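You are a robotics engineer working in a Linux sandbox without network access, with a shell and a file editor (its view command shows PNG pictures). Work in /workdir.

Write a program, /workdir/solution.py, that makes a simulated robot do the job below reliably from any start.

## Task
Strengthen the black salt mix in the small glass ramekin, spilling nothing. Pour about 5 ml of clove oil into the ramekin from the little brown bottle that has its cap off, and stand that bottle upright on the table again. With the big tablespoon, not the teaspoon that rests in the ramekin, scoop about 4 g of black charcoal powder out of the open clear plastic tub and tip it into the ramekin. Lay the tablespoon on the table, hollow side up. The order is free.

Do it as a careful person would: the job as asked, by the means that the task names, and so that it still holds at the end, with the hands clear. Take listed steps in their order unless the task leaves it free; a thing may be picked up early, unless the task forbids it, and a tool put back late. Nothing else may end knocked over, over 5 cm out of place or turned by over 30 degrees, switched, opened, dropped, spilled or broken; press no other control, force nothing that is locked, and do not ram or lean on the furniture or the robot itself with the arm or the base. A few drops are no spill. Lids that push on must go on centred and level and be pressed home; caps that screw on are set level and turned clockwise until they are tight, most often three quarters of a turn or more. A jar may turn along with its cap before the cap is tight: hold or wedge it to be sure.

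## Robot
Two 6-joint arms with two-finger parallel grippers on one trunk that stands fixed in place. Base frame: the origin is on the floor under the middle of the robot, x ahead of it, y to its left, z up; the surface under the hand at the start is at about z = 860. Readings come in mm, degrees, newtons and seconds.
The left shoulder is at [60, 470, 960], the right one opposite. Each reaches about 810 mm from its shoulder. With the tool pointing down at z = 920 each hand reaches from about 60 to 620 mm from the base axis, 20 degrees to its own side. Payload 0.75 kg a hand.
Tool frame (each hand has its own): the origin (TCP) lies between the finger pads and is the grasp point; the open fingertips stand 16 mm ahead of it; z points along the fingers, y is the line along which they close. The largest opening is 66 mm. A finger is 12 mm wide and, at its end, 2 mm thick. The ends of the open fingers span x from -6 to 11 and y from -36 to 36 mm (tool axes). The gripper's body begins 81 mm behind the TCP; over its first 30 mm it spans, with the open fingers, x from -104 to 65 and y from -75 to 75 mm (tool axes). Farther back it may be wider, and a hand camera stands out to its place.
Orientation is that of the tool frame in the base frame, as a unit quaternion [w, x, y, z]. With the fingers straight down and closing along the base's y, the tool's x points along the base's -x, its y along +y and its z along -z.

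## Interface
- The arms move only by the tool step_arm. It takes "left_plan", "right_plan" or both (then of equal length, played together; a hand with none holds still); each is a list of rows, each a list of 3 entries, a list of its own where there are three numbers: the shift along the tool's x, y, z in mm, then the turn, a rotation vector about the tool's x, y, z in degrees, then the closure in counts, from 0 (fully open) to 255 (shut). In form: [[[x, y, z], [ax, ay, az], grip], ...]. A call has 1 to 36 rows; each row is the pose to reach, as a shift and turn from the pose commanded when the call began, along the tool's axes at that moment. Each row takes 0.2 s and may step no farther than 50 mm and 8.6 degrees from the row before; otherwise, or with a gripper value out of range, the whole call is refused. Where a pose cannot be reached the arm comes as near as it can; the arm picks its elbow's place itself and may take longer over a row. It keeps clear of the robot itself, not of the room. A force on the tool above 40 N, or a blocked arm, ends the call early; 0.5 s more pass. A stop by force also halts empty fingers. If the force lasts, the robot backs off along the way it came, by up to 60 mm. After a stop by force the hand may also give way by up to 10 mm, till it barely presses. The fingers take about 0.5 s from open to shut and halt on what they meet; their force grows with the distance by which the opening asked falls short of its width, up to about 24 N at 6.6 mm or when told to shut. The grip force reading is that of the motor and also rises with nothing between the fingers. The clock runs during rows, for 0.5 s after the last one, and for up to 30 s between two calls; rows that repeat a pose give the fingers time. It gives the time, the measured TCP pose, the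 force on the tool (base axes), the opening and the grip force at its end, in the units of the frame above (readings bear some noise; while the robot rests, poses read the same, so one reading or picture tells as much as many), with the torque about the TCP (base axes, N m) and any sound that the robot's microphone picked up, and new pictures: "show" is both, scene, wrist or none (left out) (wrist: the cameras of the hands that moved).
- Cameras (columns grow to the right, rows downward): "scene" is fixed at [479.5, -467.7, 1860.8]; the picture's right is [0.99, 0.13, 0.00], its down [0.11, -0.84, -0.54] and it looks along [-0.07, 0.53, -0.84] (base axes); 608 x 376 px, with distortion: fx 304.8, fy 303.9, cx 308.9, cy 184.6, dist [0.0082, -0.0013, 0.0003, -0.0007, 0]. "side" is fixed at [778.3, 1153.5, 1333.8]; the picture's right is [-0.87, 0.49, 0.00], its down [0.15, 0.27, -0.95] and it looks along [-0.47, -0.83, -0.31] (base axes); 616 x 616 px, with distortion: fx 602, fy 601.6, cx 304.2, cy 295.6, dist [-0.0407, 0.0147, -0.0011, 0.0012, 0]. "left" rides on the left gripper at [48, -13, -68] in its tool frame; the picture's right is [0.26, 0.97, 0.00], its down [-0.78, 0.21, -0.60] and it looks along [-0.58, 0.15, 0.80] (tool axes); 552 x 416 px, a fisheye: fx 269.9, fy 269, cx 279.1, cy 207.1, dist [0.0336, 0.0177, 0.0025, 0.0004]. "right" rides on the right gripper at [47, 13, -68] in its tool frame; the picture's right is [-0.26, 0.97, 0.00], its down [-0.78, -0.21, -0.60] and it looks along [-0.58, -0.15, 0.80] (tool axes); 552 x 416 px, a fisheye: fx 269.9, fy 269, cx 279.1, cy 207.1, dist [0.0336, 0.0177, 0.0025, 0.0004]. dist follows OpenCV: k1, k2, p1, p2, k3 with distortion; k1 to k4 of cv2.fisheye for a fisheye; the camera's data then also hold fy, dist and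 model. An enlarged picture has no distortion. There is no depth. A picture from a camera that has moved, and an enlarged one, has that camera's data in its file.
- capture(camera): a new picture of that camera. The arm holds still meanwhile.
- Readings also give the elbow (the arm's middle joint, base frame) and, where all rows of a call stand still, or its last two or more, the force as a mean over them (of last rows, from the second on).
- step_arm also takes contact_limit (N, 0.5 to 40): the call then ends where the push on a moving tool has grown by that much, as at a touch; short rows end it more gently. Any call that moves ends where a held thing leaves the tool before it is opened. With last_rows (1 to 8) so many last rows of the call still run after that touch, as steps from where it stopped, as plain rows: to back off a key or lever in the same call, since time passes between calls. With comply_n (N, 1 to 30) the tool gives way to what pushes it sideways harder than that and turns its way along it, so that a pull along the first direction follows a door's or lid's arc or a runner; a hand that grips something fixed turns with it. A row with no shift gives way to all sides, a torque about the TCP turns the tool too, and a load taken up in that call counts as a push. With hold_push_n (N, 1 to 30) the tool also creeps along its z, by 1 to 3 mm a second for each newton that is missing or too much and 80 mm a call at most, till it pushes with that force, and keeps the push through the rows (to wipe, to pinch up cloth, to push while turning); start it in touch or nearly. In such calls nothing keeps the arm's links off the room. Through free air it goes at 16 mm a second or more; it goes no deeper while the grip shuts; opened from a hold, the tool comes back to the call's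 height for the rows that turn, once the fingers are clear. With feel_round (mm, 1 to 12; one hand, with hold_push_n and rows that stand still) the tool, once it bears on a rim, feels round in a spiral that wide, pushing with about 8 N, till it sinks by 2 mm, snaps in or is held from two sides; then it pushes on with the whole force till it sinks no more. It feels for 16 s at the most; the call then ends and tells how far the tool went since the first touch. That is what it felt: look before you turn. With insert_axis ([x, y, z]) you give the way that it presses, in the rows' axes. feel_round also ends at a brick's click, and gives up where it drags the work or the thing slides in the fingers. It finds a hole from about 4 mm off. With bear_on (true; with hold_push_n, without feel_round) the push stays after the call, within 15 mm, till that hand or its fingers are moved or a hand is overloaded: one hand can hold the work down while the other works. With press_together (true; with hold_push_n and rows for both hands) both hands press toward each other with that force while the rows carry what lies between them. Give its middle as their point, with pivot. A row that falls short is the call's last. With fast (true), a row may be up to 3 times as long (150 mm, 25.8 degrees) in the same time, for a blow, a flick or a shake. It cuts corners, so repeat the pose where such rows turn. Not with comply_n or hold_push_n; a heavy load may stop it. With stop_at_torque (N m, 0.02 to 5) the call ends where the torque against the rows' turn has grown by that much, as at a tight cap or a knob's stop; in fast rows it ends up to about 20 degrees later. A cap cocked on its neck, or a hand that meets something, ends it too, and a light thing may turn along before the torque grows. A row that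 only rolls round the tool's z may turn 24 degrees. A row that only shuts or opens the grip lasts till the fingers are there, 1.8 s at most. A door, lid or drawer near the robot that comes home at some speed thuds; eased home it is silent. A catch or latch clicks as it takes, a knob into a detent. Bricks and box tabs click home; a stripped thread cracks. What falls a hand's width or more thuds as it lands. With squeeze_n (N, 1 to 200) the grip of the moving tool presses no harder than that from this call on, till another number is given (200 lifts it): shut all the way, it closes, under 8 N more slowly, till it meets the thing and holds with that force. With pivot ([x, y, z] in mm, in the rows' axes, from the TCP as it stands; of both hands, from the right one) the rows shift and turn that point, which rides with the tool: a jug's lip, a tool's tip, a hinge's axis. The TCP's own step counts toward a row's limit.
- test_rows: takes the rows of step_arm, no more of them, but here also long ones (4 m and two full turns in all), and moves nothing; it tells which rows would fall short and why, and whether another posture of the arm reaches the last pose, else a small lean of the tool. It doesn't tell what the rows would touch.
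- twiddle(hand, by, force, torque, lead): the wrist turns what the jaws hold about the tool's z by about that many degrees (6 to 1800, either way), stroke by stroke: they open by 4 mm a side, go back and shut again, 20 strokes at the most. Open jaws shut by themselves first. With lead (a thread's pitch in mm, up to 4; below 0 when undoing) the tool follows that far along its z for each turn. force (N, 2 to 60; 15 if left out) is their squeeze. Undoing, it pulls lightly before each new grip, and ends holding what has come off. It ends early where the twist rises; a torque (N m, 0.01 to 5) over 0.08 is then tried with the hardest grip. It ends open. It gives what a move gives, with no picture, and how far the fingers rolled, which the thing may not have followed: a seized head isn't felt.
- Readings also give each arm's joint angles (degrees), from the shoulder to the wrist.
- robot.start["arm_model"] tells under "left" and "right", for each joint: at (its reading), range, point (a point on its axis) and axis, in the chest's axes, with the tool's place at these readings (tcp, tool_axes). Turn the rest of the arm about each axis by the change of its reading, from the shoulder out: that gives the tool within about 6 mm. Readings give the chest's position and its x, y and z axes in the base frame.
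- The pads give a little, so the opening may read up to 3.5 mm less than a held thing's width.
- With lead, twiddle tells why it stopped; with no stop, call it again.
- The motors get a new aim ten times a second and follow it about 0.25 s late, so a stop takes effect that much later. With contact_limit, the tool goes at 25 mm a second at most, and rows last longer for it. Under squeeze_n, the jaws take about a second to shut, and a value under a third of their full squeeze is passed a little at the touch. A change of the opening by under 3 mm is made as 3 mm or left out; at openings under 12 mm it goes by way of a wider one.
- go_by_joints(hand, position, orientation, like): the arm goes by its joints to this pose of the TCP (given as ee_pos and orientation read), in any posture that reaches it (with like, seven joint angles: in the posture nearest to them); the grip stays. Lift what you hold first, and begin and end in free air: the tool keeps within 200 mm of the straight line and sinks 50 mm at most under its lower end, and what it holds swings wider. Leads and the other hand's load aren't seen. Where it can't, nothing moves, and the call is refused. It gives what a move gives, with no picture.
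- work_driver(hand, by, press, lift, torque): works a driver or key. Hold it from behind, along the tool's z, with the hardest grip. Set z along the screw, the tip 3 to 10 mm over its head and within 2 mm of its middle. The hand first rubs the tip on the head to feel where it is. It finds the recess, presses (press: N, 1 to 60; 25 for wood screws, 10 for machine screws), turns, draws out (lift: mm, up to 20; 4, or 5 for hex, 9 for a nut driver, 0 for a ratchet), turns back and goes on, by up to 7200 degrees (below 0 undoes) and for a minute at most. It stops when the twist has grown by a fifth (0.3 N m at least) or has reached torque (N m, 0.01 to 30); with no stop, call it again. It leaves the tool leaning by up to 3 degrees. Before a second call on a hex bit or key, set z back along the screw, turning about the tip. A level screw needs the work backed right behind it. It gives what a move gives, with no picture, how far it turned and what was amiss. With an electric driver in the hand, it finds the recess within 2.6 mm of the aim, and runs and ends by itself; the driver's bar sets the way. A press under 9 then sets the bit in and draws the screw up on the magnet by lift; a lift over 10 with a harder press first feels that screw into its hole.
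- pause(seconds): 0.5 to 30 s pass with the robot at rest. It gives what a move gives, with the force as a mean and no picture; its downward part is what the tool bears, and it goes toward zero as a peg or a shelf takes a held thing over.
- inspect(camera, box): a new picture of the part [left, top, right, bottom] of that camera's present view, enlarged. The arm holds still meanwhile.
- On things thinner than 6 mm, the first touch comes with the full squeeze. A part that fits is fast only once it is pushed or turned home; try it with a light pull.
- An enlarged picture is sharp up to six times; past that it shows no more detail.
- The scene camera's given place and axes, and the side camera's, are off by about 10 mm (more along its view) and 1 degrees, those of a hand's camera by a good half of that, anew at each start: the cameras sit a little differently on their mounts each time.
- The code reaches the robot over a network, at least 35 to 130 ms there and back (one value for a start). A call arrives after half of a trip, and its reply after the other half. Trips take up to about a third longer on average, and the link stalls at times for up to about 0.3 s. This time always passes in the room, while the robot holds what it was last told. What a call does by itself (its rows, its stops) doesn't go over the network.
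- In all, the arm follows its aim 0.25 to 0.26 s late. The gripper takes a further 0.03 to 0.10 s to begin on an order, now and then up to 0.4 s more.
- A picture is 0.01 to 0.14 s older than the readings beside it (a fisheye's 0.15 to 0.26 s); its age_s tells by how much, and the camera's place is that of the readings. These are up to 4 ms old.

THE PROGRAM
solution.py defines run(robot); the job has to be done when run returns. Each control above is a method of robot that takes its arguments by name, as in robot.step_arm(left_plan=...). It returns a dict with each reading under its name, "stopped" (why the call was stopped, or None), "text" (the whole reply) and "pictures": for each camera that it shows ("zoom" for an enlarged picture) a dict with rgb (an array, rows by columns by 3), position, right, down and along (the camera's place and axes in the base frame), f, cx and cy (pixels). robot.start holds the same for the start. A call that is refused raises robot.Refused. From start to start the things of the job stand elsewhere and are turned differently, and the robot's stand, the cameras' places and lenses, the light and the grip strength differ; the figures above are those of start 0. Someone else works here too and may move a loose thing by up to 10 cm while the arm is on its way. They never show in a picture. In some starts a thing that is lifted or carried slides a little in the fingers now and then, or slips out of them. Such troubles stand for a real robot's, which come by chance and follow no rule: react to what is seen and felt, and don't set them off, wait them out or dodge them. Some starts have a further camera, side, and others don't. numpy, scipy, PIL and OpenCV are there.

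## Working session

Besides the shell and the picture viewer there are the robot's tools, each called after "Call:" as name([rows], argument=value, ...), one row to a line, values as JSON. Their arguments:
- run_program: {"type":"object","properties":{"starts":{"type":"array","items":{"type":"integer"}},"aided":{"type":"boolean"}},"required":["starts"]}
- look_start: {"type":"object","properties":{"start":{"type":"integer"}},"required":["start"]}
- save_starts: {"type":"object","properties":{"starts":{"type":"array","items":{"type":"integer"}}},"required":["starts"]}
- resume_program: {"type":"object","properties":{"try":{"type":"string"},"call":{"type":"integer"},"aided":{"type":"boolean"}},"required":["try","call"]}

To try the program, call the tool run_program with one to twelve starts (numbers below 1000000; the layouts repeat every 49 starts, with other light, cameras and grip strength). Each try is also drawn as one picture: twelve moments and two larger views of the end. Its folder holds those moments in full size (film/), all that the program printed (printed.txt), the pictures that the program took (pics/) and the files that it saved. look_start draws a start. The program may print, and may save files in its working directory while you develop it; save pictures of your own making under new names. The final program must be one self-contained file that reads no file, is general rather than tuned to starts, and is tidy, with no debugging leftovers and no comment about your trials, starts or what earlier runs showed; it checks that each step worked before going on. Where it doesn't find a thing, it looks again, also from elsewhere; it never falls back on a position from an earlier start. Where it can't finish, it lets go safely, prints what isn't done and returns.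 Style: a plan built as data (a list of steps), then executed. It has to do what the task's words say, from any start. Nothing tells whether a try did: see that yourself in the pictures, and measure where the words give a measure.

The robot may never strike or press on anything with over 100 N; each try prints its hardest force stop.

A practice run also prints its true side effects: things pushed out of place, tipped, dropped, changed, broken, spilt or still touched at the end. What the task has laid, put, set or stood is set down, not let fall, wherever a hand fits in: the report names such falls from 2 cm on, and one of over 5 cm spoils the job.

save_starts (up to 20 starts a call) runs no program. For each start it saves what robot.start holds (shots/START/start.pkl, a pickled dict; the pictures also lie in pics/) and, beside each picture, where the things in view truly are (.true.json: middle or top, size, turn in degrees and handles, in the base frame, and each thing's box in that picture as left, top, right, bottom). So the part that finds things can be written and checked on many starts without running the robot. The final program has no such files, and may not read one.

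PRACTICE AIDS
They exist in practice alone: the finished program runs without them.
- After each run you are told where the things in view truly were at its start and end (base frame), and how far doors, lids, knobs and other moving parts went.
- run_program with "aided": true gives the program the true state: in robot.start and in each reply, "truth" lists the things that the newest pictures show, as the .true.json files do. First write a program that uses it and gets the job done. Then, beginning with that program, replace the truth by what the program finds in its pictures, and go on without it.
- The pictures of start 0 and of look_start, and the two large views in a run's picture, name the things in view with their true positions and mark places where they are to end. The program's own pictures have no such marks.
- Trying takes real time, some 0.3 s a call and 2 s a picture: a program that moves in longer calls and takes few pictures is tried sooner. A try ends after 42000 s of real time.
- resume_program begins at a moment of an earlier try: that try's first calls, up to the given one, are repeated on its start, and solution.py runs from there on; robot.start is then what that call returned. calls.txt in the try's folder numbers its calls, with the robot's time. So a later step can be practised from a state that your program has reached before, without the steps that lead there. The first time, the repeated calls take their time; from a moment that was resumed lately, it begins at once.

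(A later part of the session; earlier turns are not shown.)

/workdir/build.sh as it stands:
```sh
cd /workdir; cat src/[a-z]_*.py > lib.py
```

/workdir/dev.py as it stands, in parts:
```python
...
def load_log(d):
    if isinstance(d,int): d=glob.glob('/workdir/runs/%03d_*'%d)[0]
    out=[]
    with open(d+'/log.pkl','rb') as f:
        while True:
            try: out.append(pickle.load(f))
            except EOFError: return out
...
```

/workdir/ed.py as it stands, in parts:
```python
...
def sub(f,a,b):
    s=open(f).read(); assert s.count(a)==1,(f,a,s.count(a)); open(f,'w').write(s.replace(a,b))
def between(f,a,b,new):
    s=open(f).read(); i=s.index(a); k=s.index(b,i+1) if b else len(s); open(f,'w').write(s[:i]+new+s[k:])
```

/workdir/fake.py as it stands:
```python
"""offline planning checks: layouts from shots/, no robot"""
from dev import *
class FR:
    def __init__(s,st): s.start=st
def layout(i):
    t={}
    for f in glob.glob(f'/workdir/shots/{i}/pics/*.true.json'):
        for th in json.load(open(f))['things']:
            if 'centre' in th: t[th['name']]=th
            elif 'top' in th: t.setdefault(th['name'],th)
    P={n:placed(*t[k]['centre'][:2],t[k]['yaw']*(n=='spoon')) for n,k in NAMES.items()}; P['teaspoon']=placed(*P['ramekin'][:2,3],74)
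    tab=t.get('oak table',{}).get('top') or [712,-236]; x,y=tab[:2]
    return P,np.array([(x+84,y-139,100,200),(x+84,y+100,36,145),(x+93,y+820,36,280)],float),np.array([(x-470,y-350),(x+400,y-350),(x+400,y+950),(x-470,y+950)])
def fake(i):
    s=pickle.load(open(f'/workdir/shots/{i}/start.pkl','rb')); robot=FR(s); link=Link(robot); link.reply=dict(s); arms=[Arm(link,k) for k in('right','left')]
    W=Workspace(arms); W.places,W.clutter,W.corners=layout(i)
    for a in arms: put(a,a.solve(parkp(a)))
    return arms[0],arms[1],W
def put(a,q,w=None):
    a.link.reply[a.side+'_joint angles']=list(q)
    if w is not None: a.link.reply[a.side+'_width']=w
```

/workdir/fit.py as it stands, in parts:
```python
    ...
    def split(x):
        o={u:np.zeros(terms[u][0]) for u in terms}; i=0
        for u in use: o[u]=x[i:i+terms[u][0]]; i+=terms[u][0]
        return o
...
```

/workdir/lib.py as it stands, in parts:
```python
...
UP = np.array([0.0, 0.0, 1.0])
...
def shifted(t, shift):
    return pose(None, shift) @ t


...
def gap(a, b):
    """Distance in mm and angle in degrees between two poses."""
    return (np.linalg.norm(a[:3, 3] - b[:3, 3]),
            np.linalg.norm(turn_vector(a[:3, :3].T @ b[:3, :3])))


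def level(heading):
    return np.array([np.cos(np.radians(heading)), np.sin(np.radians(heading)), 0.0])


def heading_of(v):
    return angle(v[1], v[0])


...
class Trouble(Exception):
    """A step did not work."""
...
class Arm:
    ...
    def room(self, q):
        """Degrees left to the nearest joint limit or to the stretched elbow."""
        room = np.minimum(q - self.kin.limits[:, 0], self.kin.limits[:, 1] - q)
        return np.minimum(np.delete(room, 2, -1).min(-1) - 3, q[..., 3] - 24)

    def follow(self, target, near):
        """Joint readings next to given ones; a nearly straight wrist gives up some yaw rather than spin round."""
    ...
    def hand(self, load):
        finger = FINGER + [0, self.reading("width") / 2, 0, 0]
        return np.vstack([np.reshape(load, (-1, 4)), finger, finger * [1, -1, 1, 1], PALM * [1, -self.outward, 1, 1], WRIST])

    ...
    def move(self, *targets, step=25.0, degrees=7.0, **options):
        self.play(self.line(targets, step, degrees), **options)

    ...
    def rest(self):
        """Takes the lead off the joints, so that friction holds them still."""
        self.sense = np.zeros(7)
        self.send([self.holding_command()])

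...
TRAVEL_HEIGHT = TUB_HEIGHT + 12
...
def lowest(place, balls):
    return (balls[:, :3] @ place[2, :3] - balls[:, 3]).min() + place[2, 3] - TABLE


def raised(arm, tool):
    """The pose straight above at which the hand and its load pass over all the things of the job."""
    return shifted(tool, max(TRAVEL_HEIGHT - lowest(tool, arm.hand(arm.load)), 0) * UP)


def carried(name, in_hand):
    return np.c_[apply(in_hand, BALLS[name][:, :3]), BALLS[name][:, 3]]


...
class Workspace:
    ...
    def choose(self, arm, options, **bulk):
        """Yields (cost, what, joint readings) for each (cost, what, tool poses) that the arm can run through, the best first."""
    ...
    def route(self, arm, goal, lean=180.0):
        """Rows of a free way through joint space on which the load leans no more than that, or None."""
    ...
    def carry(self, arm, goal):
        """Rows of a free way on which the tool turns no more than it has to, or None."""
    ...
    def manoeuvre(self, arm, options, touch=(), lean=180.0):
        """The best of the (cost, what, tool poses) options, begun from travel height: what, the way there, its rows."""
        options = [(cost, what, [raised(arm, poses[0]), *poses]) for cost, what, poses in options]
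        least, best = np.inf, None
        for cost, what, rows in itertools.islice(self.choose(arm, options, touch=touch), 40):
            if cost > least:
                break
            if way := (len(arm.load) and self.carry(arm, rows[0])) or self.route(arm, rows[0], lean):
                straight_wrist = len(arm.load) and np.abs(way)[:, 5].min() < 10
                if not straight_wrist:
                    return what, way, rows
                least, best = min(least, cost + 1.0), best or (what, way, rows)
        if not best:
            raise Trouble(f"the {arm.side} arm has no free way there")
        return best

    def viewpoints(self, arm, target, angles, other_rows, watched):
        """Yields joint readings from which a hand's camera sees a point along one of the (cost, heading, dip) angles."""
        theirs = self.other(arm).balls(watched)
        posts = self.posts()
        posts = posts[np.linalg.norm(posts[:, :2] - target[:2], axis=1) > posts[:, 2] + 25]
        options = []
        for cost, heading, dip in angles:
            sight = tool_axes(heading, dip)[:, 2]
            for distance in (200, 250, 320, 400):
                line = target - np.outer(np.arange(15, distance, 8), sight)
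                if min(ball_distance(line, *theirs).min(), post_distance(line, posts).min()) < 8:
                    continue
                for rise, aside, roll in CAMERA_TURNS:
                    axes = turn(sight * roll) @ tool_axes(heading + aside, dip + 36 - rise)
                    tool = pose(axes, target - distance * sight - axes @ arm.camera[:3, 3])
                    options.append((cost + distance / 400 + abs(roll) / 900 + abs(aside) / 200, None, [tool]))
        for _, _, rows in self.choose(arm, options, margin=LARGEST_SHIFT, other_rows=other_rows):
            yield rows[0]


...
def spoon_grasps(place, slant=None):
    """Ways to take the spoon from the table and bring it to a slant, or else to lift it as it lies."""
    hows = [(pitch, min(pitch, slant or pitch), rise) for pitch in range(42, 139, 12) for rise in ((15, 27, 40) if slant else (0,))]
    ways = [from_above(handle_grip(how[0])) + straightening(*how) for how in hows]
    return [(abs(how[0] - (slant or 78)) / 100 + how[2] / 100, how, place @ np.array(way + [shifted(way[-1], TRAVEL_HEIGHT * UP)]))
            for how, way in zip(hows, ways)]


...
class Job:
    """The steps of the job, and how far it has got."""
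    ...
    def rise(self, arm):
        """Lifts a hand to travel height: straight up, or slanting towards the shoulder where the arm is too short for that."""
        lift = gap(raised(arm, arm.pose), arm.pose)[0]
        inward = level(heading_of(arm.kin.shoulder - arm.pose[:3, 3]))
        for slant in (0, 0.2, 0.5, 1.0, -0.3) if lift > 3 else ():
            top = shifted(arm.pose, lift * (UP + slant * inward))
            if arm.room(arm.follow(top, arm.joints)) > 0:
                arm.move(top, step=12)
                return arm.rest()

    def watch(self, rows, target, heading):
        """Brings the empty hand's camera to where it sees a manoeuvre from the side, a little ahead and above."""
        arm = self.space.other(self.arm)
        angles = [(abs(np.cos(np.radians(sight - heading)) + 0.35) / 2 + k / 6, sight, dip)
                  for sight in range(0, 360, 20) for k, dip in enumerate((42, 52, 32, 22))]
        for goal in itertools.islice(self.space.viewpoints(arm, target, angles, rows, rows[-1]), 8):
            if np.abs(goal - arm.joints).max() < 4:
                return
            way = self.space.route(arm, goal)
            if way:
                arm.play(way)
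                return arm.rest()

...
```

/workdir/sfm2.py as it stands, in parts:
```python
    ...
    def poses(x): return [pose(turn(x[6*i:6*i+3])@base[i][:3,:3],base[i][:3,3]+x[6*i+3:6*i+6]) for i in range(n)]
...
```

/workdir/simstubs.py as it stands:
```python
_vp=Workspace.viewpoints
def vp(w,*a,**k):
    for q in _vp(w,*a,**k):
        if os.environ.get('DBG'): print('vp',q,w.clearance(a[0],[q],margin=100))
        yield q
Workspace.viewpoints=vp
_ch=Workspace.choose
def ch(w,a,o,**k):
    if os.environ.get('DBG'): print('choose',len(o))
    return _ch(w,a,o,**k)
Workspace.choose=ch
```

View /workdir/v/b.jpg

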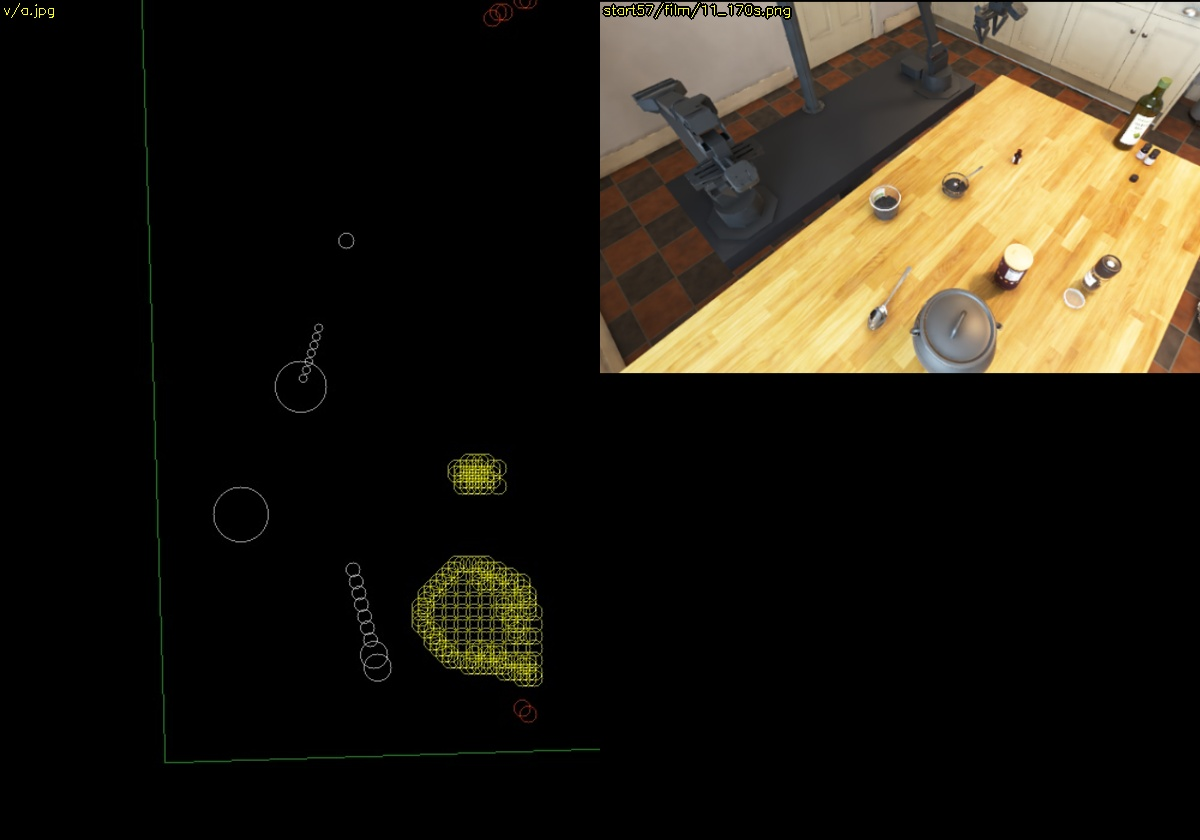

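```bash
cd /workdir; export OMP_NUM_THREADS=1; cat ed.py; cp -r src src_042; cat > e8.py <<'E'
from ed import *
between(p,'def raised(arm, tool):','def carried(','''def raised(arm, tool, slant=0.0):
    """The pose above, straight or slanting towards the shoulder, at which the hand and its load pass over all the things."""
    inward = level(heading_of(arm.kin.shoulder - tool[:3, 3]))
    return shifted(tool, max(TRAVEL_HEIGHT - lowest(tool, arm.hand(arm.load)), 0) * (UP + slant * inward))


''')
between(p,'        options = [(cost, what, [raised(arm, poses[0])','    def viewpoints','''        for slant in (0, 0.5, 1.0):
            least, best = np.inf, None
            begun = [(cost, what, [raised(arm, poses[0], slant), *poses]) for cost, what, poses in options]
            for cost, what, rows in itertools.islice(self.choose(arm, begun, touch=touch), 40):
                if cost > least:
                    break
                if way := (len(arm.load) and self.carry(arm, rows[0])) or self.route(arm, rows[0], lean):
                    straight_wrist = len(arm.load) and np.abs(way)[:, 5].min() < 10
                    if not straight_wrist:
                        return what, way, rows
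                    least, best = min(least, cost + 1.0), best or (what, way, rows)
            if best:
                return best
        raise Trouble(f"the {arm.side} arm has no free way there")

''')
between(j,'        lift = gap(raised(arm, arm.pose), arm.pose)[0]','    def watch(','''        for slant in (0, 0.2, 0.5, 1.0, -0.3) if gap(raised(arm, arm.pose), arm.pose)[0] > 3 else ():
            top = raised(arm, arm.pose, slant)
            if arm.room(arm.follow(top, arm.joints)) > 0:
                arm.move(top, step=12)
                return arm.rest()

''')
sub(g,'''    return [(abs(how[0] - (slant or 78)) / 100 + how[2] / 100, how, place @ np.array(way + [shifted(way[-1], TRAVEL_HEIGHT * UP)]))''',
'''    lift = TRAVEL_HEIGHT if slant else 0
    return [(abs(how[0] - (slant or 78)) / 100 + how[2] / 100, how, place @ np.array(way + [shifted(way[-1], lift * UP)]))''')
E
python e8.py; sh build.sh; grep -n "def manoeuvre" -A22 lib.py | head -30; (python sim.py $(seq 100 135) > s1.txt 2>&1 &) ; timeout 570 python sim.py $(seq 200 235) > s2.txt 2>&1; wc -l s1.txt s2.txt; grep -h "<\|gap" s1.txt s2.txt | cut -c1-400
```

```text
import os
g='src/g_moves.py'; j='src/i_job.py'; p='src/f_plan.py'; h='src/h_eyes.py'; z='src/z_run.py'; e='src/e_vision.py'; b='src/b_arm.py'; d='src/d_shapes.py'; c='src/c_calib.py'; a='src/a_geom.py'
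def sub(f,a,b):
    s=open(f).read(); assert s.count(a)==1,(f,a,s.count(a)); open(f,'w').write(s.replace(a,b))
def between(f,a,b,new):
    s=open(f).read(); i=s.index(a); k=s.index(b,i+1) if b else len(s); open(f,'w').write(s[:i]+new+s[k:])
1137:    def manoeuvre(self, arm, options, touch=(), lean=180.0):
1138-        """The best of the (cost, what, tool poses) options, begun from travel height: what, the way there, its rows."""
1139-        for slant in (0, 0.5, 1.0):
1140-            least, best = np.inf, None
1141-            begun = [(cost, what, [raised(arm, poses[0], slant), *poses]) for cost, what, poses in options]
1142-            for cost, what, rows in itertools.islice(self.choose(arm, begun, touch=touch), 40):
1143-                if cost > least:
1144-                    break
1145-                if way := (len(arm.load) and self.carry(arm, rows[0])) or self.route(arm, rows[0], lean):
1146-                    straight_wrist = len(arm.load) and np.abs(way)[:, 5].min() < 10
1147-                    if not straight_wrist:
1148-                        return what, way, rows
1149-                    least, best = min(least, cost + 1.0), best or (what, way, rows)
1150-            if best:
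1151-                return best
1152-        raise Trouble(f"the {arm.side} arm has no free way there")
1153-
1154-    def viewpoints(self, arm, target, angles, other_rows, watched):
1155-        """Yields joint readings from which a hand's camera sees a point along one of the (cost, heading, dip) angles."""
1156-        theirs = self.other(arm).balls(watched)
1157-        posts = self.posts()
1158-        posts = posts[np.linalg.norm(posts[:, :2] - target[:2], axis=1) > posts[:, 2] + 25]
1159-        options = []
  36 s1.txt
  36 s2.txt
  72 total
135 L33,40 L40,1,0,9 L(487,450,33) <Could not take the tablespoon: the right arm has no free way there> <Not done: scooping the charcoal; tipping the charcoal in> | 133s cpu 16
224 L93,40 <Could not pour the clove oil: the left arm has no free way there> L(507,430,93) R66,33,40 R12,17 R12,27 R10,25,-125,8,(10, 13, 0) R(480,-280,-60),54 <Not done: pouring the clove oil> | 198s cpu 13
229 L57,40 L40,1,-28,9 L(398,174,57) <Could not take the tablespoon: the right arm has no free way there> <Not done: scooping the charcoal; tipping the charcoal in> | 142s cpu 16
230 L75,40 L220,-1,28,9 L(387,265,75) <Could not take the tablespoon: the right arm has no free way there> <Not done: scooping the charcoal; tipping the charcoal in> | 147s cpu 16
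```

```bash
cd /workdir; export OMP_NUM_THREADS=1; cat >> simstubs.py <<'E'
_fin=Job.finish
def fin(j):
    _fin(j)
    if os.environ.get('PL'): print({n:(*p[:2,3].round().tolist(),round(heading_of(p[:3,0])),[round(np.linalg.norm((p[:3,3]-a.kin.shoulder)[:2])) for a in j.arms]) for n,p in P.items()})
Job.finish=fin
E
PL=1 python sim.py 135 229 230 224 | cut -c1-330; sed -n '/^class Arm/,$p' src/b_arm.py
```

```text
{'tub': (366.0, 67.0, 24, [618, 506]), 'ramekin': (516.0, 256.0, -19, [857, 504]), 'bottle': (487.0, 450.0, -23, [1015, 428]), 'spoon': (549.0, -20.0, 163, [664, 692]), 'teaspoon': (516.0, 256.0, 94, [857, 504])}
135 L33,40 L40,1,0,9 L(487,450,33) <Could not take the tablespoon: the right arm has no free way there> <Not done: scooping the charcoal; tipping the charcoal in> | 133s cpu 16
{'tub': (656.0, -156.0, -30, [674, 864]), 'ramekin': (501.0, 15.0, -7, [655, 633]), 'bottle': (398.0, 174.0, 17, [727, 449]), 'spoon': (524.0, -288.0, -158, [498, 889]), 'teaspoon': (501.0, 15.0, 84, [655, 633])}
229 L57,40 L40,1,-28,9 L(398,174,57) <Could not take the tablespoon: the right arm has no free way there> <Not done: scooping the charcoal; tipping the charcoal in> | 142s cpu 17
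{'tub': (422.0, -226.0, 25, [436, 784]), 'ramekin': (419.0, -4.0, 25, [588, 595]), 'bottle': (387.0, 265.0, 24, [805, 386]), 'spoon': (675.0, -293.0, 96, [640, 980]), 'teaspoon': (419.0, -4.0, 98, [588, 595])}
230 L75,40 L220,-1,28,9 L(387,265,75) <Could not take the tablespoon: the right arm has no free way there> <Not done: scooping the charcoal; tipping the charcoal in> | 147s cpu 17
{'tub': (415.0, 32.0, 7, [615, 564]), 'ramekin': (510.0, 105.0, 8, [730, 580]), 'bottle': (507.0, 430.0, -19, [1005, 448]), 'spoon': (480.0, -294.0, -104, [456, 872]), 'teaspoon': (510.0, 105.0, 62, [730, 580])}
224 L93,40 <Could not pour the clove oil: the left arm has no free way there> L(507,430,93) R66,33,40 R12,17 R12,27 R10,25,-125,8,(10, 13, 0) R(480,-280,-60),54 <Not done: pouring the clove oil> | 198s cpu 14
class Arm:
    """Moves one arm through true poses, allowing for its joints' offsets, sag and friction."""

    def __init__(self, link, side):
        self.link, self.robot, self.side = link, link.robot, side
        self.kin = Kinematics(self.robot.start, side)
        self.outward = np.sign(self.kin.shoulder[1])
        self.offsets = np.zeros(7)
        self.base = np.eye(4)
        self.mount = np.eye(4)
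        self.sense = np.zeros(7)
        self.learnt = {-1: np.zeros(7), 1: np.zeros(7)}
        self.command = self.holding_command()
        self.grip, self.load = 0, ()
        self.lens = self.robot.start["pictures"][side]
        self.seat = inverse(self.read_pose()) @ View(self.lens).pose

    def reading(self, name):
        return np.array(self.link.reply[f"{self.side}_{name}"], float)

    @property
    def joints(self):
        return self.reading("joint angles")

    @property
    def pose(self):
        return self.correction(self.joints) @ self.read_pose()

    @property
    def camera(self):
        """The pose of the hand's camera in the tool's axes."""
        return self.seat @ self.mount

    def read_pose(self):
        return pose(Rotation.from_quat(np.roll(self.reading("orientation"), -1)).as_matrix(), self.reading("ee_pos"))

    def forward(self, joints):
        return self.base @ self.kin.forward(joints + self.offsets)

    def correction(self, joints):
        return self.forward(joints) @ inverse(self.kin.forward(joints))

    def solve(self, target, bent=1):
        """Joint readings that put the tool at true poses."""
        return self.kin.solve(inverse(self.base) @ target, bent) - self.offsets

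    def room(self, q):
        """Degrees left to the nearest joint limit or to the stretched elbow."""
        room = np.minimum(q - self.kin.limits[:, 0], self.kin.limits[:, 1] - q)
        return np.minimum(np.delete(room, 2, -1).min(-1) - 3, q[..., 3] - 24)

    def follow(self, target, near):
        """Joint readings next to given ones; a nearly straight wrist gives up some yaw rather than spin round."""
        options = [near + wrap(self.solve(target, bent) - near) for bent in (1, -1)]
        q = min(options, key=lambda option: abs(option[4] - near[4]))
        most = 1.0 + 0.12 * q[5] ** 2
        if abs(q[4] - near[4]) > most:
            roll = near[4] + np.clip(q[4] - near[4], -most, most) + self.offsets[4]
            local = aim = inverse(self.base) @ target
            for _ in range(5):
                q = self.kin.solve(aim, roll=roll)
                aim = shifted(aim, 0.7 * (local - self.kin.forward(q))[:3, 3])
            q = near + wrap(q - self.offsets - near)
        return q

    def hand(self, load):
        finger = FINGER + [0, self.reading("width") / 2, 0, 0]
        return np.vstack([np.reshape(load, (-1, 4)), finger, finger * [1, -1, 1, 1], PALM * [1, -self.outward, 1, 1], WRIST])

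    def balls(self, q, load=()):
        """Centres and radii of balls that fill the load, the hand and the arm at these joint readings."""
        hand = self.hand(load)
        elbow, tool = self.kin.chain(q + self.offsets)
        elbow, wrist = elbow[..., None, :], apply(tool, [(0, 0, -self.kin.hand)])
        share = np.linspace(1 / 7, 1, 7)[:, None]
        corner = wrist + 1.2 * (elbow - wrist)
        centres = [apply(tool, hand[:, :3]), wrist + share * (corner - wrist), corner + share * (self.kin.shoulder - corner)]
        return apply(self.base, np.concatenate(centres, -2)), np.r_[hand[:, 3], [42] * 7, [50] * 7]

    def droop(self, q, sense):
        """By how much each joint rests off its command after moving in the given sense."""
        kin, t = self.kin, self.kin.forward(q)
        out = level(q[0] * kin.signs[0])
        wrist = t[:3, 3] - kin.hand * t[:3, 2] - kin.shoulder
        elbow = kin.upper * np.cos(np.radians(q[1] - kin.lean))
        fore = unit(wrist - elbow * out + kin.upper * np.sin(np.radians(q[1] - kin.lean)) * UP)
        hand = np.cross(UP, 0.88 * t[:3, 2] - 0.09 * t[:3, 0])
        hand_out = hand @ np.cross(UP, out)
        load_shoulder = 0.00917 * elbow + 0.0125 * wrist @ out + hand_out
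        load_elbow = 0.0125 * (wrist @ out - elbow) + hand_out
        hinge = np.cross(fore, t[:3, 2])
        sag = np.array([0, 0.2 + 0.16 * load_shoulder, 0, 0.085 * load_elbow, 0.48 * hand @ fore * kin.signs[4],
                        0.38 * hand @ hinge / (np.linalg.norm(hinge) + 1e-6), 0])
        friction = np.array([0.17, 0.48 + 0.088 * abs(load_shoulder), 0, 0.45, 0.23, 0.26, 0.28])
        return sag - sense * friction + ((1 + sense) * self.learnt[1] + (1 - sense) * self.learnt[-1]) / 2

    def line(self, targets, step=25.0, degrees=7.0, since=None):
        """Joint readings along straight stretches through the target poses."""
        rows = [self.joints if since is None else since]
        a = self.forward(rows[0])
        for b in targets:
            far, swung = gap(a, b)
            count = int(max(far / step, swung / degrees, 1) + 0.9)
            for i in range(count):
                rows.append(self.follow(blend(a, b, (i + 1) / count), rows[-1]))
                if self.room(rows[-1]) < -2:
                    raise Trouble(f"the {self.side} arm cannot reach a pose on its way")
            a = b
        return rows[1:]

    def holding_command(self):
        return self.kin.forward(self.joints - self.droop(self.joints, np.zeros(7)))

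    def play(self, rows, **options):
        """Runs through joint readings, one a row, leading each joint by its sag and friction."""
        aims, rest, sense, travelled = [], self.joints, self.sense.copy(), np.zeros(7)
        for q in rows:
            moving = np.abs(q - rest) > np.where(np.sign(q - rest) == sense, 0.0, 0.09)
            travelled = np.where(moving & (np.sign(q - rest) != sense), 0, travelled) + moving * np.abs(q - rest)
            sense = np.where(moving, np.sign(q - rest), sense)
            rest = np.where(moving, q, rest)
            aims.append(self.kin.forward(np.clip(rest - self.droop(rest, sense), *self.kin.limits.T)))
        self.send(aims, **options)
        self.sense = sense
        miss = self.joints - rest
        for way in (-1, 1):
            learn = (sense == way) & (travelled > 0.05) & (np.abs(miss).max() < 1.0)
            self.learnt[way] = np.clip(self.learnt[way] + 0.5 * np.clip(miss, -0.5, 0.5) * learn, -0.8, 0.8)

    def in_steps(self, aims):
        """The aims with enough others between them for each to fit in a row."""
        steps = []
        for a, b in zip([self.command, *aims], aims):
            count = int(max(np.divide(gap(a, b), (45, 8.3)))) + 1
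            steps += [blend(a, b, (i + 1) / count) for i in range(count)]
        return steps

    def send(self, aims, **options):
        """Commands poses in turn. While it gains ground, it goes on after a row that fell short,
        and after a stop by force with the elbow nearly straight, where the joints' friction alone reads that high."""
        stalls = 0
        while aims := self.in_steps(aims):
            rows = inverse(self.command) @ np.array(aims[:36])
            plan = [[row[:3, 3].tolist(), turn_vector(row[:3, :3]).tolist(), self.grip] for row in rows]
            reply = self.link.reply = self.robot.step_arm(**{self.side + "_plan": plan}, **options)
            self.command, done = aims[len(rows) - 1], len(rows)
            short = next((value for name, value in reply.items() if "out of reach" in name), None)
            if hitch := reply["stopped"] or short:
                self.retake_command()
                row = re.search(r"row (\d+)", hitch)
                done = max(int(row[1]) - 2, 0) if row else 0
                stalls += not done
                if stalls > 2 or not (hitch is short or ("40 N" in hitch and self.joints[3] < STRETCHED)):
                    raise Trouble(f"the {self.side} arm stopped: {hitch}")
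            aims = aims[done:]

    def retake_command(self):
        """After a stop the robot has changed the commanded pose; a move on the spot makes it a known one again."""
        self.sense, self.command = np.zeros(7), self.holding_command()
        with contextlib.suppress(self.robot.Refused):
            self.link.reply = self.robot.go_by_joints(
                hand=self.side, position=self.command[:3, 3].tolist(), like=self.joints.tolist(),
                orientation=np.roll(Rotation.from_matrix(self.command[:3, :3]).as_quat(), 1).tolist())

    def move(self, *targets, step=25.0, degrees=7.0, **options):
        self.play(self.line(targets, step, degrees), **options)

    def ease(self, target):
        """Comes to rest at a pose, ever more slowly."""
        start = self.pose
        far = max(gap(start, target)[0], 1.0)
        self.move(*[blend(target, start, left / far) for left in (16, 10, 6, 3, 1, 0) if left < far], step=12)
        self.rest()

    def rest(self):
        """Takes the lead off the joints, so that friction holds them still."""
        self.sense = np.zeros(7)
        self.send([self.holding_command()])

    def swing(self, goal, since=None, step=40.0, degrees=7.5):
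        """Joint readings along a straight line in joint space."""
        since = self.joints if since is None else since
        probes = [self.kin.forward(since + (goal - since) * s) for s in np.linspace(0, 1, 9)]
        far, swung = np.max([gap(a, b) for a, b in zip(probes, probes[1:])], 0) * 8
        count = int(max(far / step, swung / degrees, np.abs(goal - since).max() / 10)) + 1
        return [since + (goal - since) * (i + 1) / count for i in range(count)]

    def open_to(self, width, **options):
        self.grip = int(np.clip(round(255 * (1 - width / 66.0)), 0, 255))
        self.send([self.command] * 3, **options)

    def view(self, picture):
        """A picture of this hand's camera, placed where the camera truly is."""
        view = View(picture)
        view.arm, view.joints, view.read = self, self.joints, view.pose
        view.pose = self.correction(view.joints) @ view.read @ self.mount
        return view

    def look(self):
        return self.view(self.robot.capture(camera=self.side)["pictures"][self.side])

    def outlook(self):
        """The camera's present field of view, without taking a picture."""
        view = self.view(self.lens)
        view.pose = self.pose @ self.camera
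        return view


class FixedCamera:
    """The scene camera, with the same ways of looking as a hand's."""

    def __init__(self, robot, name):
        self.robot, self.side = robot, name
        self.mount = np.eye(4)

    def correction(self, joints):
        return np.eye(4)

    def view(self, picture):
        view = View(picture)
        view.arm, view.joints, view.read = self, None, view.pose
        view.pose = view.read @ self.mount
        return view

    def look(self):
        return self.view(self.robot.capture(camera=self.side)["pictures"][self.side])

    def outlook(self):
        return self.view(self.robot.start["pictures"][self.side])
```

```bash
cd /workdir; export OMP_NUM_THREADS=1; grep -n "STEP\|grip\|Could\|open\|manoeuvre\|weigh" runs/029_start62/out.txt | sed -n 18,75p | cut -c1-170; cat showlog.py
```

```text
126:   grip slant 77.7 u -32 in tool [ 9.6 -0.   7.5] w 8.4
127:   open right 0 {'squeeze_n': 1.5} 9.4 3.0 [ 542.9 -174.9  879.9]
128:Could not take the tablespoon: the right arm cannot reach a pose on its way
129:STEP get clear call 184 t 233.8
130:   open right 0 {'squeeze_n': 200} 8.4 33.2 [ 543.  -174.9  880.1]
131:   open left 46.6 {'squeeze_n': 200} 46.6 0.1 [ 270.   471.5 1141.8]
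136:STEP lay the tablespoon more handily call 191 t 239.4
143:   grip slant 77.7 u -32 in tool [ 9.6 -0.   7.5] w 8.4
144:= manoeuvre (array([[  -0.5 ,   -0.87,    0.  ,  480.  ],       [   0.87,   -0.5 ,    0.  , -160.  ],       [   0.  ,    0.  ,    1.  ,  860.  ],       [   0.  ,    0
150:   open right 0 {'squeeze_n': 3.0} 9.4 3.9 [ 493.5 -181.3  877.6]
151:   open right 28 {'squeeze_n': 200} 28.3 0.1 [ 492.3 -179.5  878.1]
153:STEP take the tablespoon call 207 t 258.6
154:   open right 32 {} 32.4 0.1 [ 267.4 -469.2 1141. ]
155:= manoeuvre (54, 25, 15) call 210
168:   open right 0 {'squeeze_n': 200} 9.4 32.8 [ 501.1 -194.   878.4]
169:   open right 0 {} 9.4 33.2 [ 501.4 -194.   878.7]
170:   grip slant 54.1 u -42 in tool [10.2  0.1  8.2] w 9.4
171:   open right 0 {'squeeze_n': 1.5} 10.3 3.6 [ 501.4 -194.   878.8]
172:   open right 0 {'squeeze_n': 200} 9.4 33.1 [ 502.4 -192.5  905.7]
173:   grip slant 25.0 u -43 in tool [10.7  0.1  7.4] w 9.4
176:   grip slant 29.6 u -47 in tool [ 9.9 -0.6  7.4] w 9.4
177:STEP get a better hold of the tablespoon call 233 t 291.3
178:= manoeuvre (30, 17) call 233
186:   grip slant 25.9 u -40 in tool [8.9 1.  6.9] w 9.4
188:   open right 30 {'squeeze_n': 200} 30.0 0.0 [466.9 -20.  978.9]
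193:   open right 0 {'squeeze_n': 200} 10.1 32.9 [442.8 -34.3 975.6]
194:   open right 0 {} 10.1 33.2 [442.8 -34.3 975.7]
195:   grip slant -9.8 u -54 in tool [-0.4 -0.   6.3] w 10.1
198:   grip slant -9.8 u -54 in tool [-0.4 -0.   6.3] w 10.1
199:STEP scoop the charcoal call 264 t 324.0
200:= manoeuvre (30, 27) call 264
207:   grip slant -9.8 u -54 in tool [-0.4 -0.   6.3] w 10.1
210:   grip slant -9.8 u -54 in tool [-0.4 -0.   6.3] w 10.1
211:   weigh 1 4.34 sl
212:STEP tip the charcoal into the ramekin call 282 t 340.1
213:= manoeuvre (20, 25, -125, 8, (13, 17, 0)) call 284
218:Could not tip the charcoal into the ramekin: the spoon has rolled over in the fingers
219:STEP get clear call 292 t 354.5
220:   open right 0 {'squeeze_n': 200} 1.7 32.8 [ 366.2   91.3 1020.1]
221:   open left 46.6 {'squeeze_n': 200} 46.6 0.1 [ 494.9  204.9 1024.4]
226:STEP lay the tablespoon down to take it afresh call 299 t 361.3
227:= manoeuvre (array([[  -0.5 ,   -0.87,    0.  ,  480.  ],       [   0.87,   -0.5 ,    0.  , -160.  ],       [   0.  ,    0.  ,    1.  ,  860.  ],       [   0.  ,    0
232:Could not lay the tablespoon down to take it afresh: the right arm stopped: stopped in row 12 (right hand): the held thing left the tool; the commanded pose is now th
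233:STEP get clear call 307 t 381.8
234:   open right 30 {'squeeze_n': 200} 30.0 0.0 [ 496.8 -193.1  952.6]
235:   open left 46.6 {'squeeze_n': 200} 46.6 0.0 [ 269.5  471.9 1138.9]
240:STEP find the things call 316 t 391.9
274:STEP take the tablespoon call 342 t 402.2
275:   open left 32 {} 32.4 0.0 [ 272.9  464.5 1138.4]
276:= manoeuvre (78, 78, 0) call 347
371:Could not take the tablespoon: not to be found: spoon
372:STEP get clear call 428 t 457.0
373:   open right 30.0 {'squeeze_n': 200} 30.0 0.0 [ 401.1 -188.4 1132.4]
374:   open left 32.4 {'squeeze_n': 200} 32.4 0.0 [ 397.3  192.1 1134.4]
379:STEP take the tablespoon call 437 t 470.4
380:   open left 32 {} 32.4 0.0 [ 273.3  471.6 1138.7]
381:= manoeuvre (78, 78, 0) call 438
476:Could not take the tablespoon: not to be found: spoon
"""python showlog.py dir side a b : per-call readings"""
from dev import *
d,side,a,b=sys.argv[1],sys.argv[2],int(sys.argv[3]),int(sys.argv[4])
L=load_log('runs/'+d)
for i in range(a,min(b+1,len(L))):
    n,k,r=L[i]
    if side+'_plan' in k or n=='pause':
        print(i,n[:4],len(k.get(side+'_plan',[])),'t',r['time'],'p',r[side+'_ee_pos'],'q',r[side+'_joint angles'],'F',r[side+'_wrist_force'],'T',r[side+'_wrist_torque'],'w',r[side+'_width'],r[side+'_gripper_force'],(r['stopped'] or '')[:60], r.get('sound',''))
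```

```bash
cd /workdir; export OMP_NUM_THREADS=1; python showlog.py 029_start62 right 252 307 | cut -c1-200; sed -n 186,231p runs/029_start62/out.txt | grep fit | grep spoon; grep -h "grip slant -[0-9]\|grip slant -1[0-9]" runs/02[6-9]*/out.txt runs/039*/out.txt | uniq | awk '{print}' | wc -l
```

```text
252 step 8 t 314.8 p [439.8, -24.9, 979.4] q [58.0, 21.6, 0.0, 93.1, -63.3, 29.0, 80.9] F [10.6, 17.0, -4.0] T [-0.2, 0.06, -0.29] w 30.0 0.0  
253 step 1 t 315.6 p [439.7, -26.3, 978.5] q [58.0, 21.5, 0.0, 93.4, -63.8, 29.2, 81.6] F [-3.0, -6.1, -2.9] T [0.22, -0.04, 0.37] w 30.0 0.1  
257 step 3 t 317.1 p [437.8, -32.2, 976.8] q [57.1, 19.7, 0.0, 98.8, -77.3, 24.1, 94.7] F [8.4, 17.3, -4.7] T [-0.17, -0.03, -0.4] w 30.0 0.1  
258 step 1 t 317.9 p [438.0, -32.7, 976.8] q [57.1, 19.7, 0.0, 98.8, -77.4, 24.2, 95.0] F [-1.8, -5.0, -2.1] T [0.17, 0.07, 0.39] w 30.0 0.0  
259 step 3 t 319.3 p [438.3, -32.7, 977.2] q [57.1, 19.7, 0.0, 98.8, -77.5, 24.3, 94.9] F [0.2, -0.3, -0.5] T [-0.01, 0.08, -0.09] w 10.1 32.9  
260 step 3 t 320.4 p [438.3, -32.7, 977.3] q [57.1, 19.7, 0.0, 98.8, -77.5, 24.2, 94.9] F [-0.9, -0.1, -0.6] T [-0.05, 0.09, -0.1] w 10.1 33.2  
261 step 15 t 324.0 p [410.4, -48.7, 1030.6] q [60.8, 11.7, 0.0, 109.9, -111.7, 32.6, 123.6] F [2.6, 1.3, 6.8] T [-0.04, 0.31, 0.24] w 10.1 32.8  
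265 step 4 t 326.1 p [408.7, -46.5, 1029.2] q [60.8, 11.7, 0.0, 110.3, -113.7, 32.1, 125.4] F [6.4, 14.8, -4.1] T [-0.01, -0.18, -0.37] w 10.1 33.2  
266 step 1 t 326.8 p [408.7, -46.6, 1029.2] q [60.8, 11.7, 0.0, 110.3, -113.7, 32.1, 125.4] F [-1.9, -5.8, -2.3] T [-0.04, 0.01, 0.13] w 10.1 33.4  
275 step 36 t 336.2 p [423.7, -45.1, 977.7] q [58.6, 17.7, 0.0, 109.2, -115.6, 29.7, 128.6] F [10.0, 15.1, -6.4] T [-0.07, 0.4, 0.29] w 10.1 33.3  
276 step 13 t 339.3 p [410.0, -49.9, 1032.0] q [60.3, 11.1, 0.0, 110.5, -113.7, 31.7, 125.2] F [-0.7, 0.4, -10.1] T [0.03, -0.27, -0.23] w 10.1 32.6  
277 step 1 t 340.1 p [410.6, -49.1, 1033.5] q [60.2, 11.1, 0.0, 110.5, -114.5, 31.6, 126.0] F [2.7, 6.1, 0.2] T [-0.06, 0.15, 0.0] w 10.1 33.1  
285 step 13 t 349.4 p [361.0, 92.3, 1020.6] q [76.2, 35.8, 0.0, 72.5, -84.2, 53.0, 100.7] F [1.1, 0.2, 4.6] T [0.01, 0.19, 0.08] w 1.7 33.4  
286 step 1 t 350.2 p [361.1, 92.2, 1020.4] q [76.2, 35.8, 0.0, 72.5, -84.2, 53.0, 100.5] F [-1.9, -7.1, -3.9] T [0.01, -0.07, -0.14] w 1.7 32.7  
293 step 3 t 356.1 p [361.7, 92.5, 1022.3] q [76.2, 35.8, 0.0, 72.3, -84.1, 52.9, 100.4] F [-1.4, -3.5, -3.3] T [0.01, -0.06, -0.1] w 1.7 32.8  
300 step 36 t 371.1 p [436.3, -131.4, 1152.9] q [45.8, 15.2, 0.0, 56.0, -9.8, 83.4, 0.3] F [-9.9, -8.5, -7.6] T [0.24, -0.35, 0.03] w 1.7 33.2  
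301 step 23 t 376.2 p [498.2, -192.9, 1057.1] q [13.7, 38.7, 0.0, 50.7, 58.2, 102.7, -99.3] F [-23.7, -5.5, -5.0] T [-0.15, 0.1, 0.18] w 1.4 33.5  
302 step 1 t 377.0 p [498.4, -193.1, 1054.2] q [13.6, 38.9, 0.0, 50.9, 58.2, 102.6, -99.6] F [23.2, 5.1, 4.1] T [0.03, 0.27, 0.33] w 1.4 33.3  
306 step 12 t 381.0 p [495.7, -192.8, 951.7] q [13.9, 42.8, 0.0, 63.6, 55.8, 94.2, -112.9] F [-10.3, -1.5, -1.7] T [0.1, -0.18, -0.21] w 0.0 25.8 stopped in row 12 (right hand): the held thing left th
   fit 121 call 251 spoon srl 0.43 at [481.1  -8.6 936.2] d [ 0.4  1.5 -0.8] [ 5.4  0.1 -2.9]
   fit 122 call 256 spoon srl 0.41 at [480.2 -10.8 934.7] d [-0.2 -1.8 -2.2] [-0.7 -3.1  2.8]
   fit 123 call 264 spoon srl 0.48 at [ 461.6  -23.9 1002.2] d [0. 0. 0.] [0. 0. 0.]
   fit 124 call 264 spoon srl 0.49 at [ 463.   -23.7 1002.5] d [ 1.  -0.5  0.8] [-1.   0.4 -0. ]
   fit 128 call 274 spoon srl 0.48 at [ 459.6  -20.8 1001.1] d [0. 0. 0.] [0. 0. 0.]
   fit 129 call 274 spoon srl 0.49 at [ 460.   -21.3 1001.2] d [ 0.  -0.6  0.1] [-0.6  0.4 -0.7]
   fit 130 call 280 spoon srl 0.43 at [ 461.4  -22.9 1005.7] d [0. 0. 0.] [0. 0. 0.]
   fit 131 call 280 spoon srl 0.44 at [ 461.9  -23.1 1005.1] d [ 0.5 -0.4 -0.3] [-0.8  1.3 -0.7]
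178
```

```bash
cd /workdir; export OMP_NUM_THREADS=1; cat > t7.py <<'E'
from dev import *
import glob,re
for d in sys.argv[1:]:
    try: L=load_log(d)
    except Exception as e: print(d,'x'); continue
    steps={int(m[2]):m[1] for m in re.finditer(r'STEP (.*) call (\d+)',open(d+'/out.txt').read())}
    out=[]; last={}
    for i,(n,k,r) in enumerate(L):
        for s in('left','right'):
            if s+'_plan' in k:
                g=k[s+'_plan'][-1][2]; w=r[s+'_width']
                if g<255: last.pop(s,0); continue
                if r[s+'_gripper_force']<8: continue
                if s not in last: out.append('%.1f'%w); last[s]=w
                elif abs(last[s]-w)>0.15: out.append('>%.1f'%w); last[s]=w
        if i in steps and i>0: out.append('|'+steps[i].split()[0][:3])
    print(d[5:].replace('start',''),' '.join(out[1:]).replace('| ','|'))
E
python t7.py runs/026* runs/028* runs/029* runs/039* | cut -c1-230
```

```text
026_13 |tak 23.8 |pou |sta |tak 8.8 |lay |tak 9.0 >8.6 |get 10.2 |sco |sco >10.4 |put >10.2 |sco |tip |lay |cle
026_15 |tak 23.4 >23.7 |pou >23.4 |sta |tak 8.6 |get >8.3 10.6 |sco |put |sco |tip |lay |cle
026_17 |tak 24.5 |pou |sta |tak 8.8 |get 10.7 |sco |tip |lay |cle
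026_18 |tak 23.4 |pou |sta |tak |get |fin |tak 8.6 |get |get |fin |tak 10.4 |sco |sco |sco |sco |sco |sco |sco |sco |sco |sco |sco |sco |sco |sco |sco |sco |sco |sco |sco |sco |sco |sco |sco |sco |sco |sco |sco |sco |sco |sco |sco
026_23 |tak 23.2 |pou |sta |get |tak 9.2 |get 10.4 |sco |put |sco |tip |lay |cle
026_25 |tak 24.4 |pou >24.1 >23.4 |sta |tak 8.6 |lay |tak 8.6 |get 10.6 |sco |sco >10.2 |sco |put |sco |tip |lay |cle
026_28 |tak 23.5 |pou |sta |tak 8.3 |lay |tak |get |fin |tak 8.3 >8.5 >1.8 |get |fin |tak 8.1 >1.8 |get |fin |tak 1.6 |get |fin |tak 8.7 |get 10.8 |sco |put |sco |sco |put |sco |tip |lay |cle
026_3 |tak 23.9 >14.1 |get |sta |tak 23.5 |pou |sta |tak 8.0 |get 10.7 |sco >10.5 |sco |put |sco |tip |get |tip |lay |cle
026_32 |tak 23.2 |pou |sta |tak 8.4 |get 10.2 |sco |put |sco |sco |tip |lay |cle
026_34 |tak 23.3 |pou |sta |tak 8.4 |get 10.6 |sco |put |sco |put >10.3 |sco |tip |lay |cle
026_7 |tak 24.3 |pou |sta |tak |get |fin |tak 8.3 |lay |tak 8.3 >1.8 |get |fin |tak 8.6 |get >8.3 10.4 |sco |tip |lay |cle
026_9 |tak 23.7 |pou |sta |tak 8.7 |get |get |fin |tak 10.4 |sco |tip |lay |cle
028_14 |tak 23.4 |pou |sta |tak 9.4 |lay |tak 9.0 |get 10.4 |sco |sco |put |sco |sco |tip |lay |cle
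028_20 |tak 23.4 |get |sta |tak 23.4 |get |sta |tak 23.4 |pou |sta |tak 9.1 |get 10.5 |sco |sco |tip |lay |cle
028_24 |tak 23.7 |pou |sta |tak 9.0 |get >8.8 10.4 |sco |tip |lay |cle
028_27 |tak 24.2 |pou >23.9 |sta |tak |get |fin |tak 9.0 >8.7 >0.0 |get |fin |tak 9.0 |get 10.5 |sco |sco |sco |tip |lay |cle
028_28 |tak 23.9 |pou |sta |tak 8.5 |lay |tak 9.4 |get 10.8 |sco |sco |put |sco |tip |lay |cle
028_29 |tak 24.2 |pou |sta |tak |get |fin |tak 9.8 |lay |tak 9.4 |get 10.5 |sco |tip |lay |cle
028_31 |tak 23.8 |pou |sta |tak 9.0 |get 10.4 |sco |tip |lay |cle
028_33 |tak 24.1 |pou |sta |tak |get |fin |tak 9.2 |lay |tak 9.2 |get 10.5 |sco |sco |tip |lay |cle
028_35 |tak 24.1 |pou >23.7 >24.1 >23.7 |sta >24.1 |tak 9.6 |lay >9.2 |tak 8.1 |get 10.4 |sco >10.0 |put |sco >9.6 |put >9.2 >8.9 |sco |tip |lay |cle
028_5 |tak 23.5 |pou |sta |tak 9.0 |get 10.5 |sco |put |sco |get |sco |put |sco |get |sco |sco |put |sco |sco |sco |sco |tip |lay |cle
028_7 |tak 24.3 |pou |sta |tak 9.3 |lay |tak 9.1 |get 10.6 |sco |sco |sco |tip |lay |cle
028_8 |tak 22.9 |pou >22.7 >22.5 |sta |tak 9.0 |get 10.5 |sco |sco |put >10.3 |sco |tip |lay |cle
029_49 |tak 24.0 |pou >23.8 |sta |tak 9.2 |lay |tak 9.0 |get 10.6 |sco |tip |lay |cle
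029_51 |tak 23.0 >0.0 |get |fin |tak |get |tak |get |tak |get |tak |get |tak |get |tak 9.0 >0.0 |get |fin |tak 9.0 |get >8.6 10.4 |sco |tip |lay |cle
029_54 |tak 23.2 |pou |sta |tak 9.2 |get >9.0 10.6 |sco |put >10.3 |sco |sco >10.1 |tip |lay |cle
029_55 |tak 23.7 |pou >23.3 |sta |tak 8.5 |get >8.1 10.4 |sco |put |sco |sco >10.0 |sco >9.6 |tip >9.2 |lay >8.9 |cle
029_60 |tak 23.2 |pou |sta |tak 9.1 |lay |tak 9.1 |get 10.6 |sco |sco |tip |lay |cle
029_62 |tak 21.8 |pou >21.6 |sta >21.4 >21.6 |tak 8.4 |get |lay |tak 9.4 |get >9.1 >8.9 10.1 |sco |tip >1.7 |get |lay >1.4 >0.0 |get |fin |tak |get |tak |get |tak |get |tak |get |tak |get |tak |get |tak |get |tak |get |cle
029_65 |tak 23.5 >0.0 |get |fin |tak 23.2 |pou |sta |tak 9.2 |lay |tak 9.0 |get >8.7 10.6 |sco >10.3 >10.6 |sco >10.3 >10.6 |put >10.3 |sco |sco |sco |tip |lay |cle
029_70 |tak 23.4 >23.2 |get |sta |tak 23.2 |pou |sta |tak 9.2 |get 10.4 |sco |sco |tip |lay |cle
029_74 |tak 22.0 |pou >21.8 |sta |tak 9.2 |lay |tak 9.4 |get 9.9 |sco |sco |put |sco |put |sco |put |sco |put |sco |sco |sco |put |sco |tip |lay |cle
029_76 |tak 23.4 |pou |sta |tak 9.3 |get 10.5 |sco |sco |tip |lay |cle
029_77 |tak 23.5 |pou >21.8 >21.1 |sta >20.4 |tak 8.8 |lay |tak |get |fin |tak 9.2 |get 10.9 |sco |tip >10.5 >10.9 |get |tip >10.5 |lay |cle
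029_83 |tak 24.0 |pou >23.8 |sta |tak 9.1 |get 10.6 |sco |sco |tip |lay |cle
039_50 |tak 9.1 |get 10.4 |sco |sco
039_52 |tak |get |fin |tak 8.8 |get 10.5 |sco |put |sco
039_53 |tak 8.8 |get 10.5 |sco |put |sco |sco
039_56 |tak 9.2 |lay |tak 8.9 |get 10.4 |sco |put |sco |sco |sco
039_57 |tak |get |fin |tak |get |tak |get |tak |get |tak |get |tak |get |tak |get |tak |get |tak |get |cle
039_58 |tak 9.0 |get 10.7 |sco |put |sco |sco
039_59 |tak 9.4 |lay |tak 9.0 |get >8.8 10.5 |sco >10.7 >10.5 >10.7 >10.5 >10.7 >10.5 >10.7 |put >10.5 |sco >10.7 >10.5 >10.7 >10.5 >10.7 >10.5 >10.7
039_61 |tak 9.5 |get 10.4 |sco |put |sco
039_63 |tak 9.3 |lay |tak 9.3 |get >9.0 10.4 |sco >10.7 >10.4 >10.7 >10.4 >10.7 >10.4 >10.7 |put >10.4 |sco
039_64 |tak 8.6 >8.8 >8.6 |get 10.7 |sco |put |sco |put |sco
039_66 |tak 9.1 |get 10.5 |sco |put |sco
039_67 |tak 9.1 |get 10.4 |sco |sco
```

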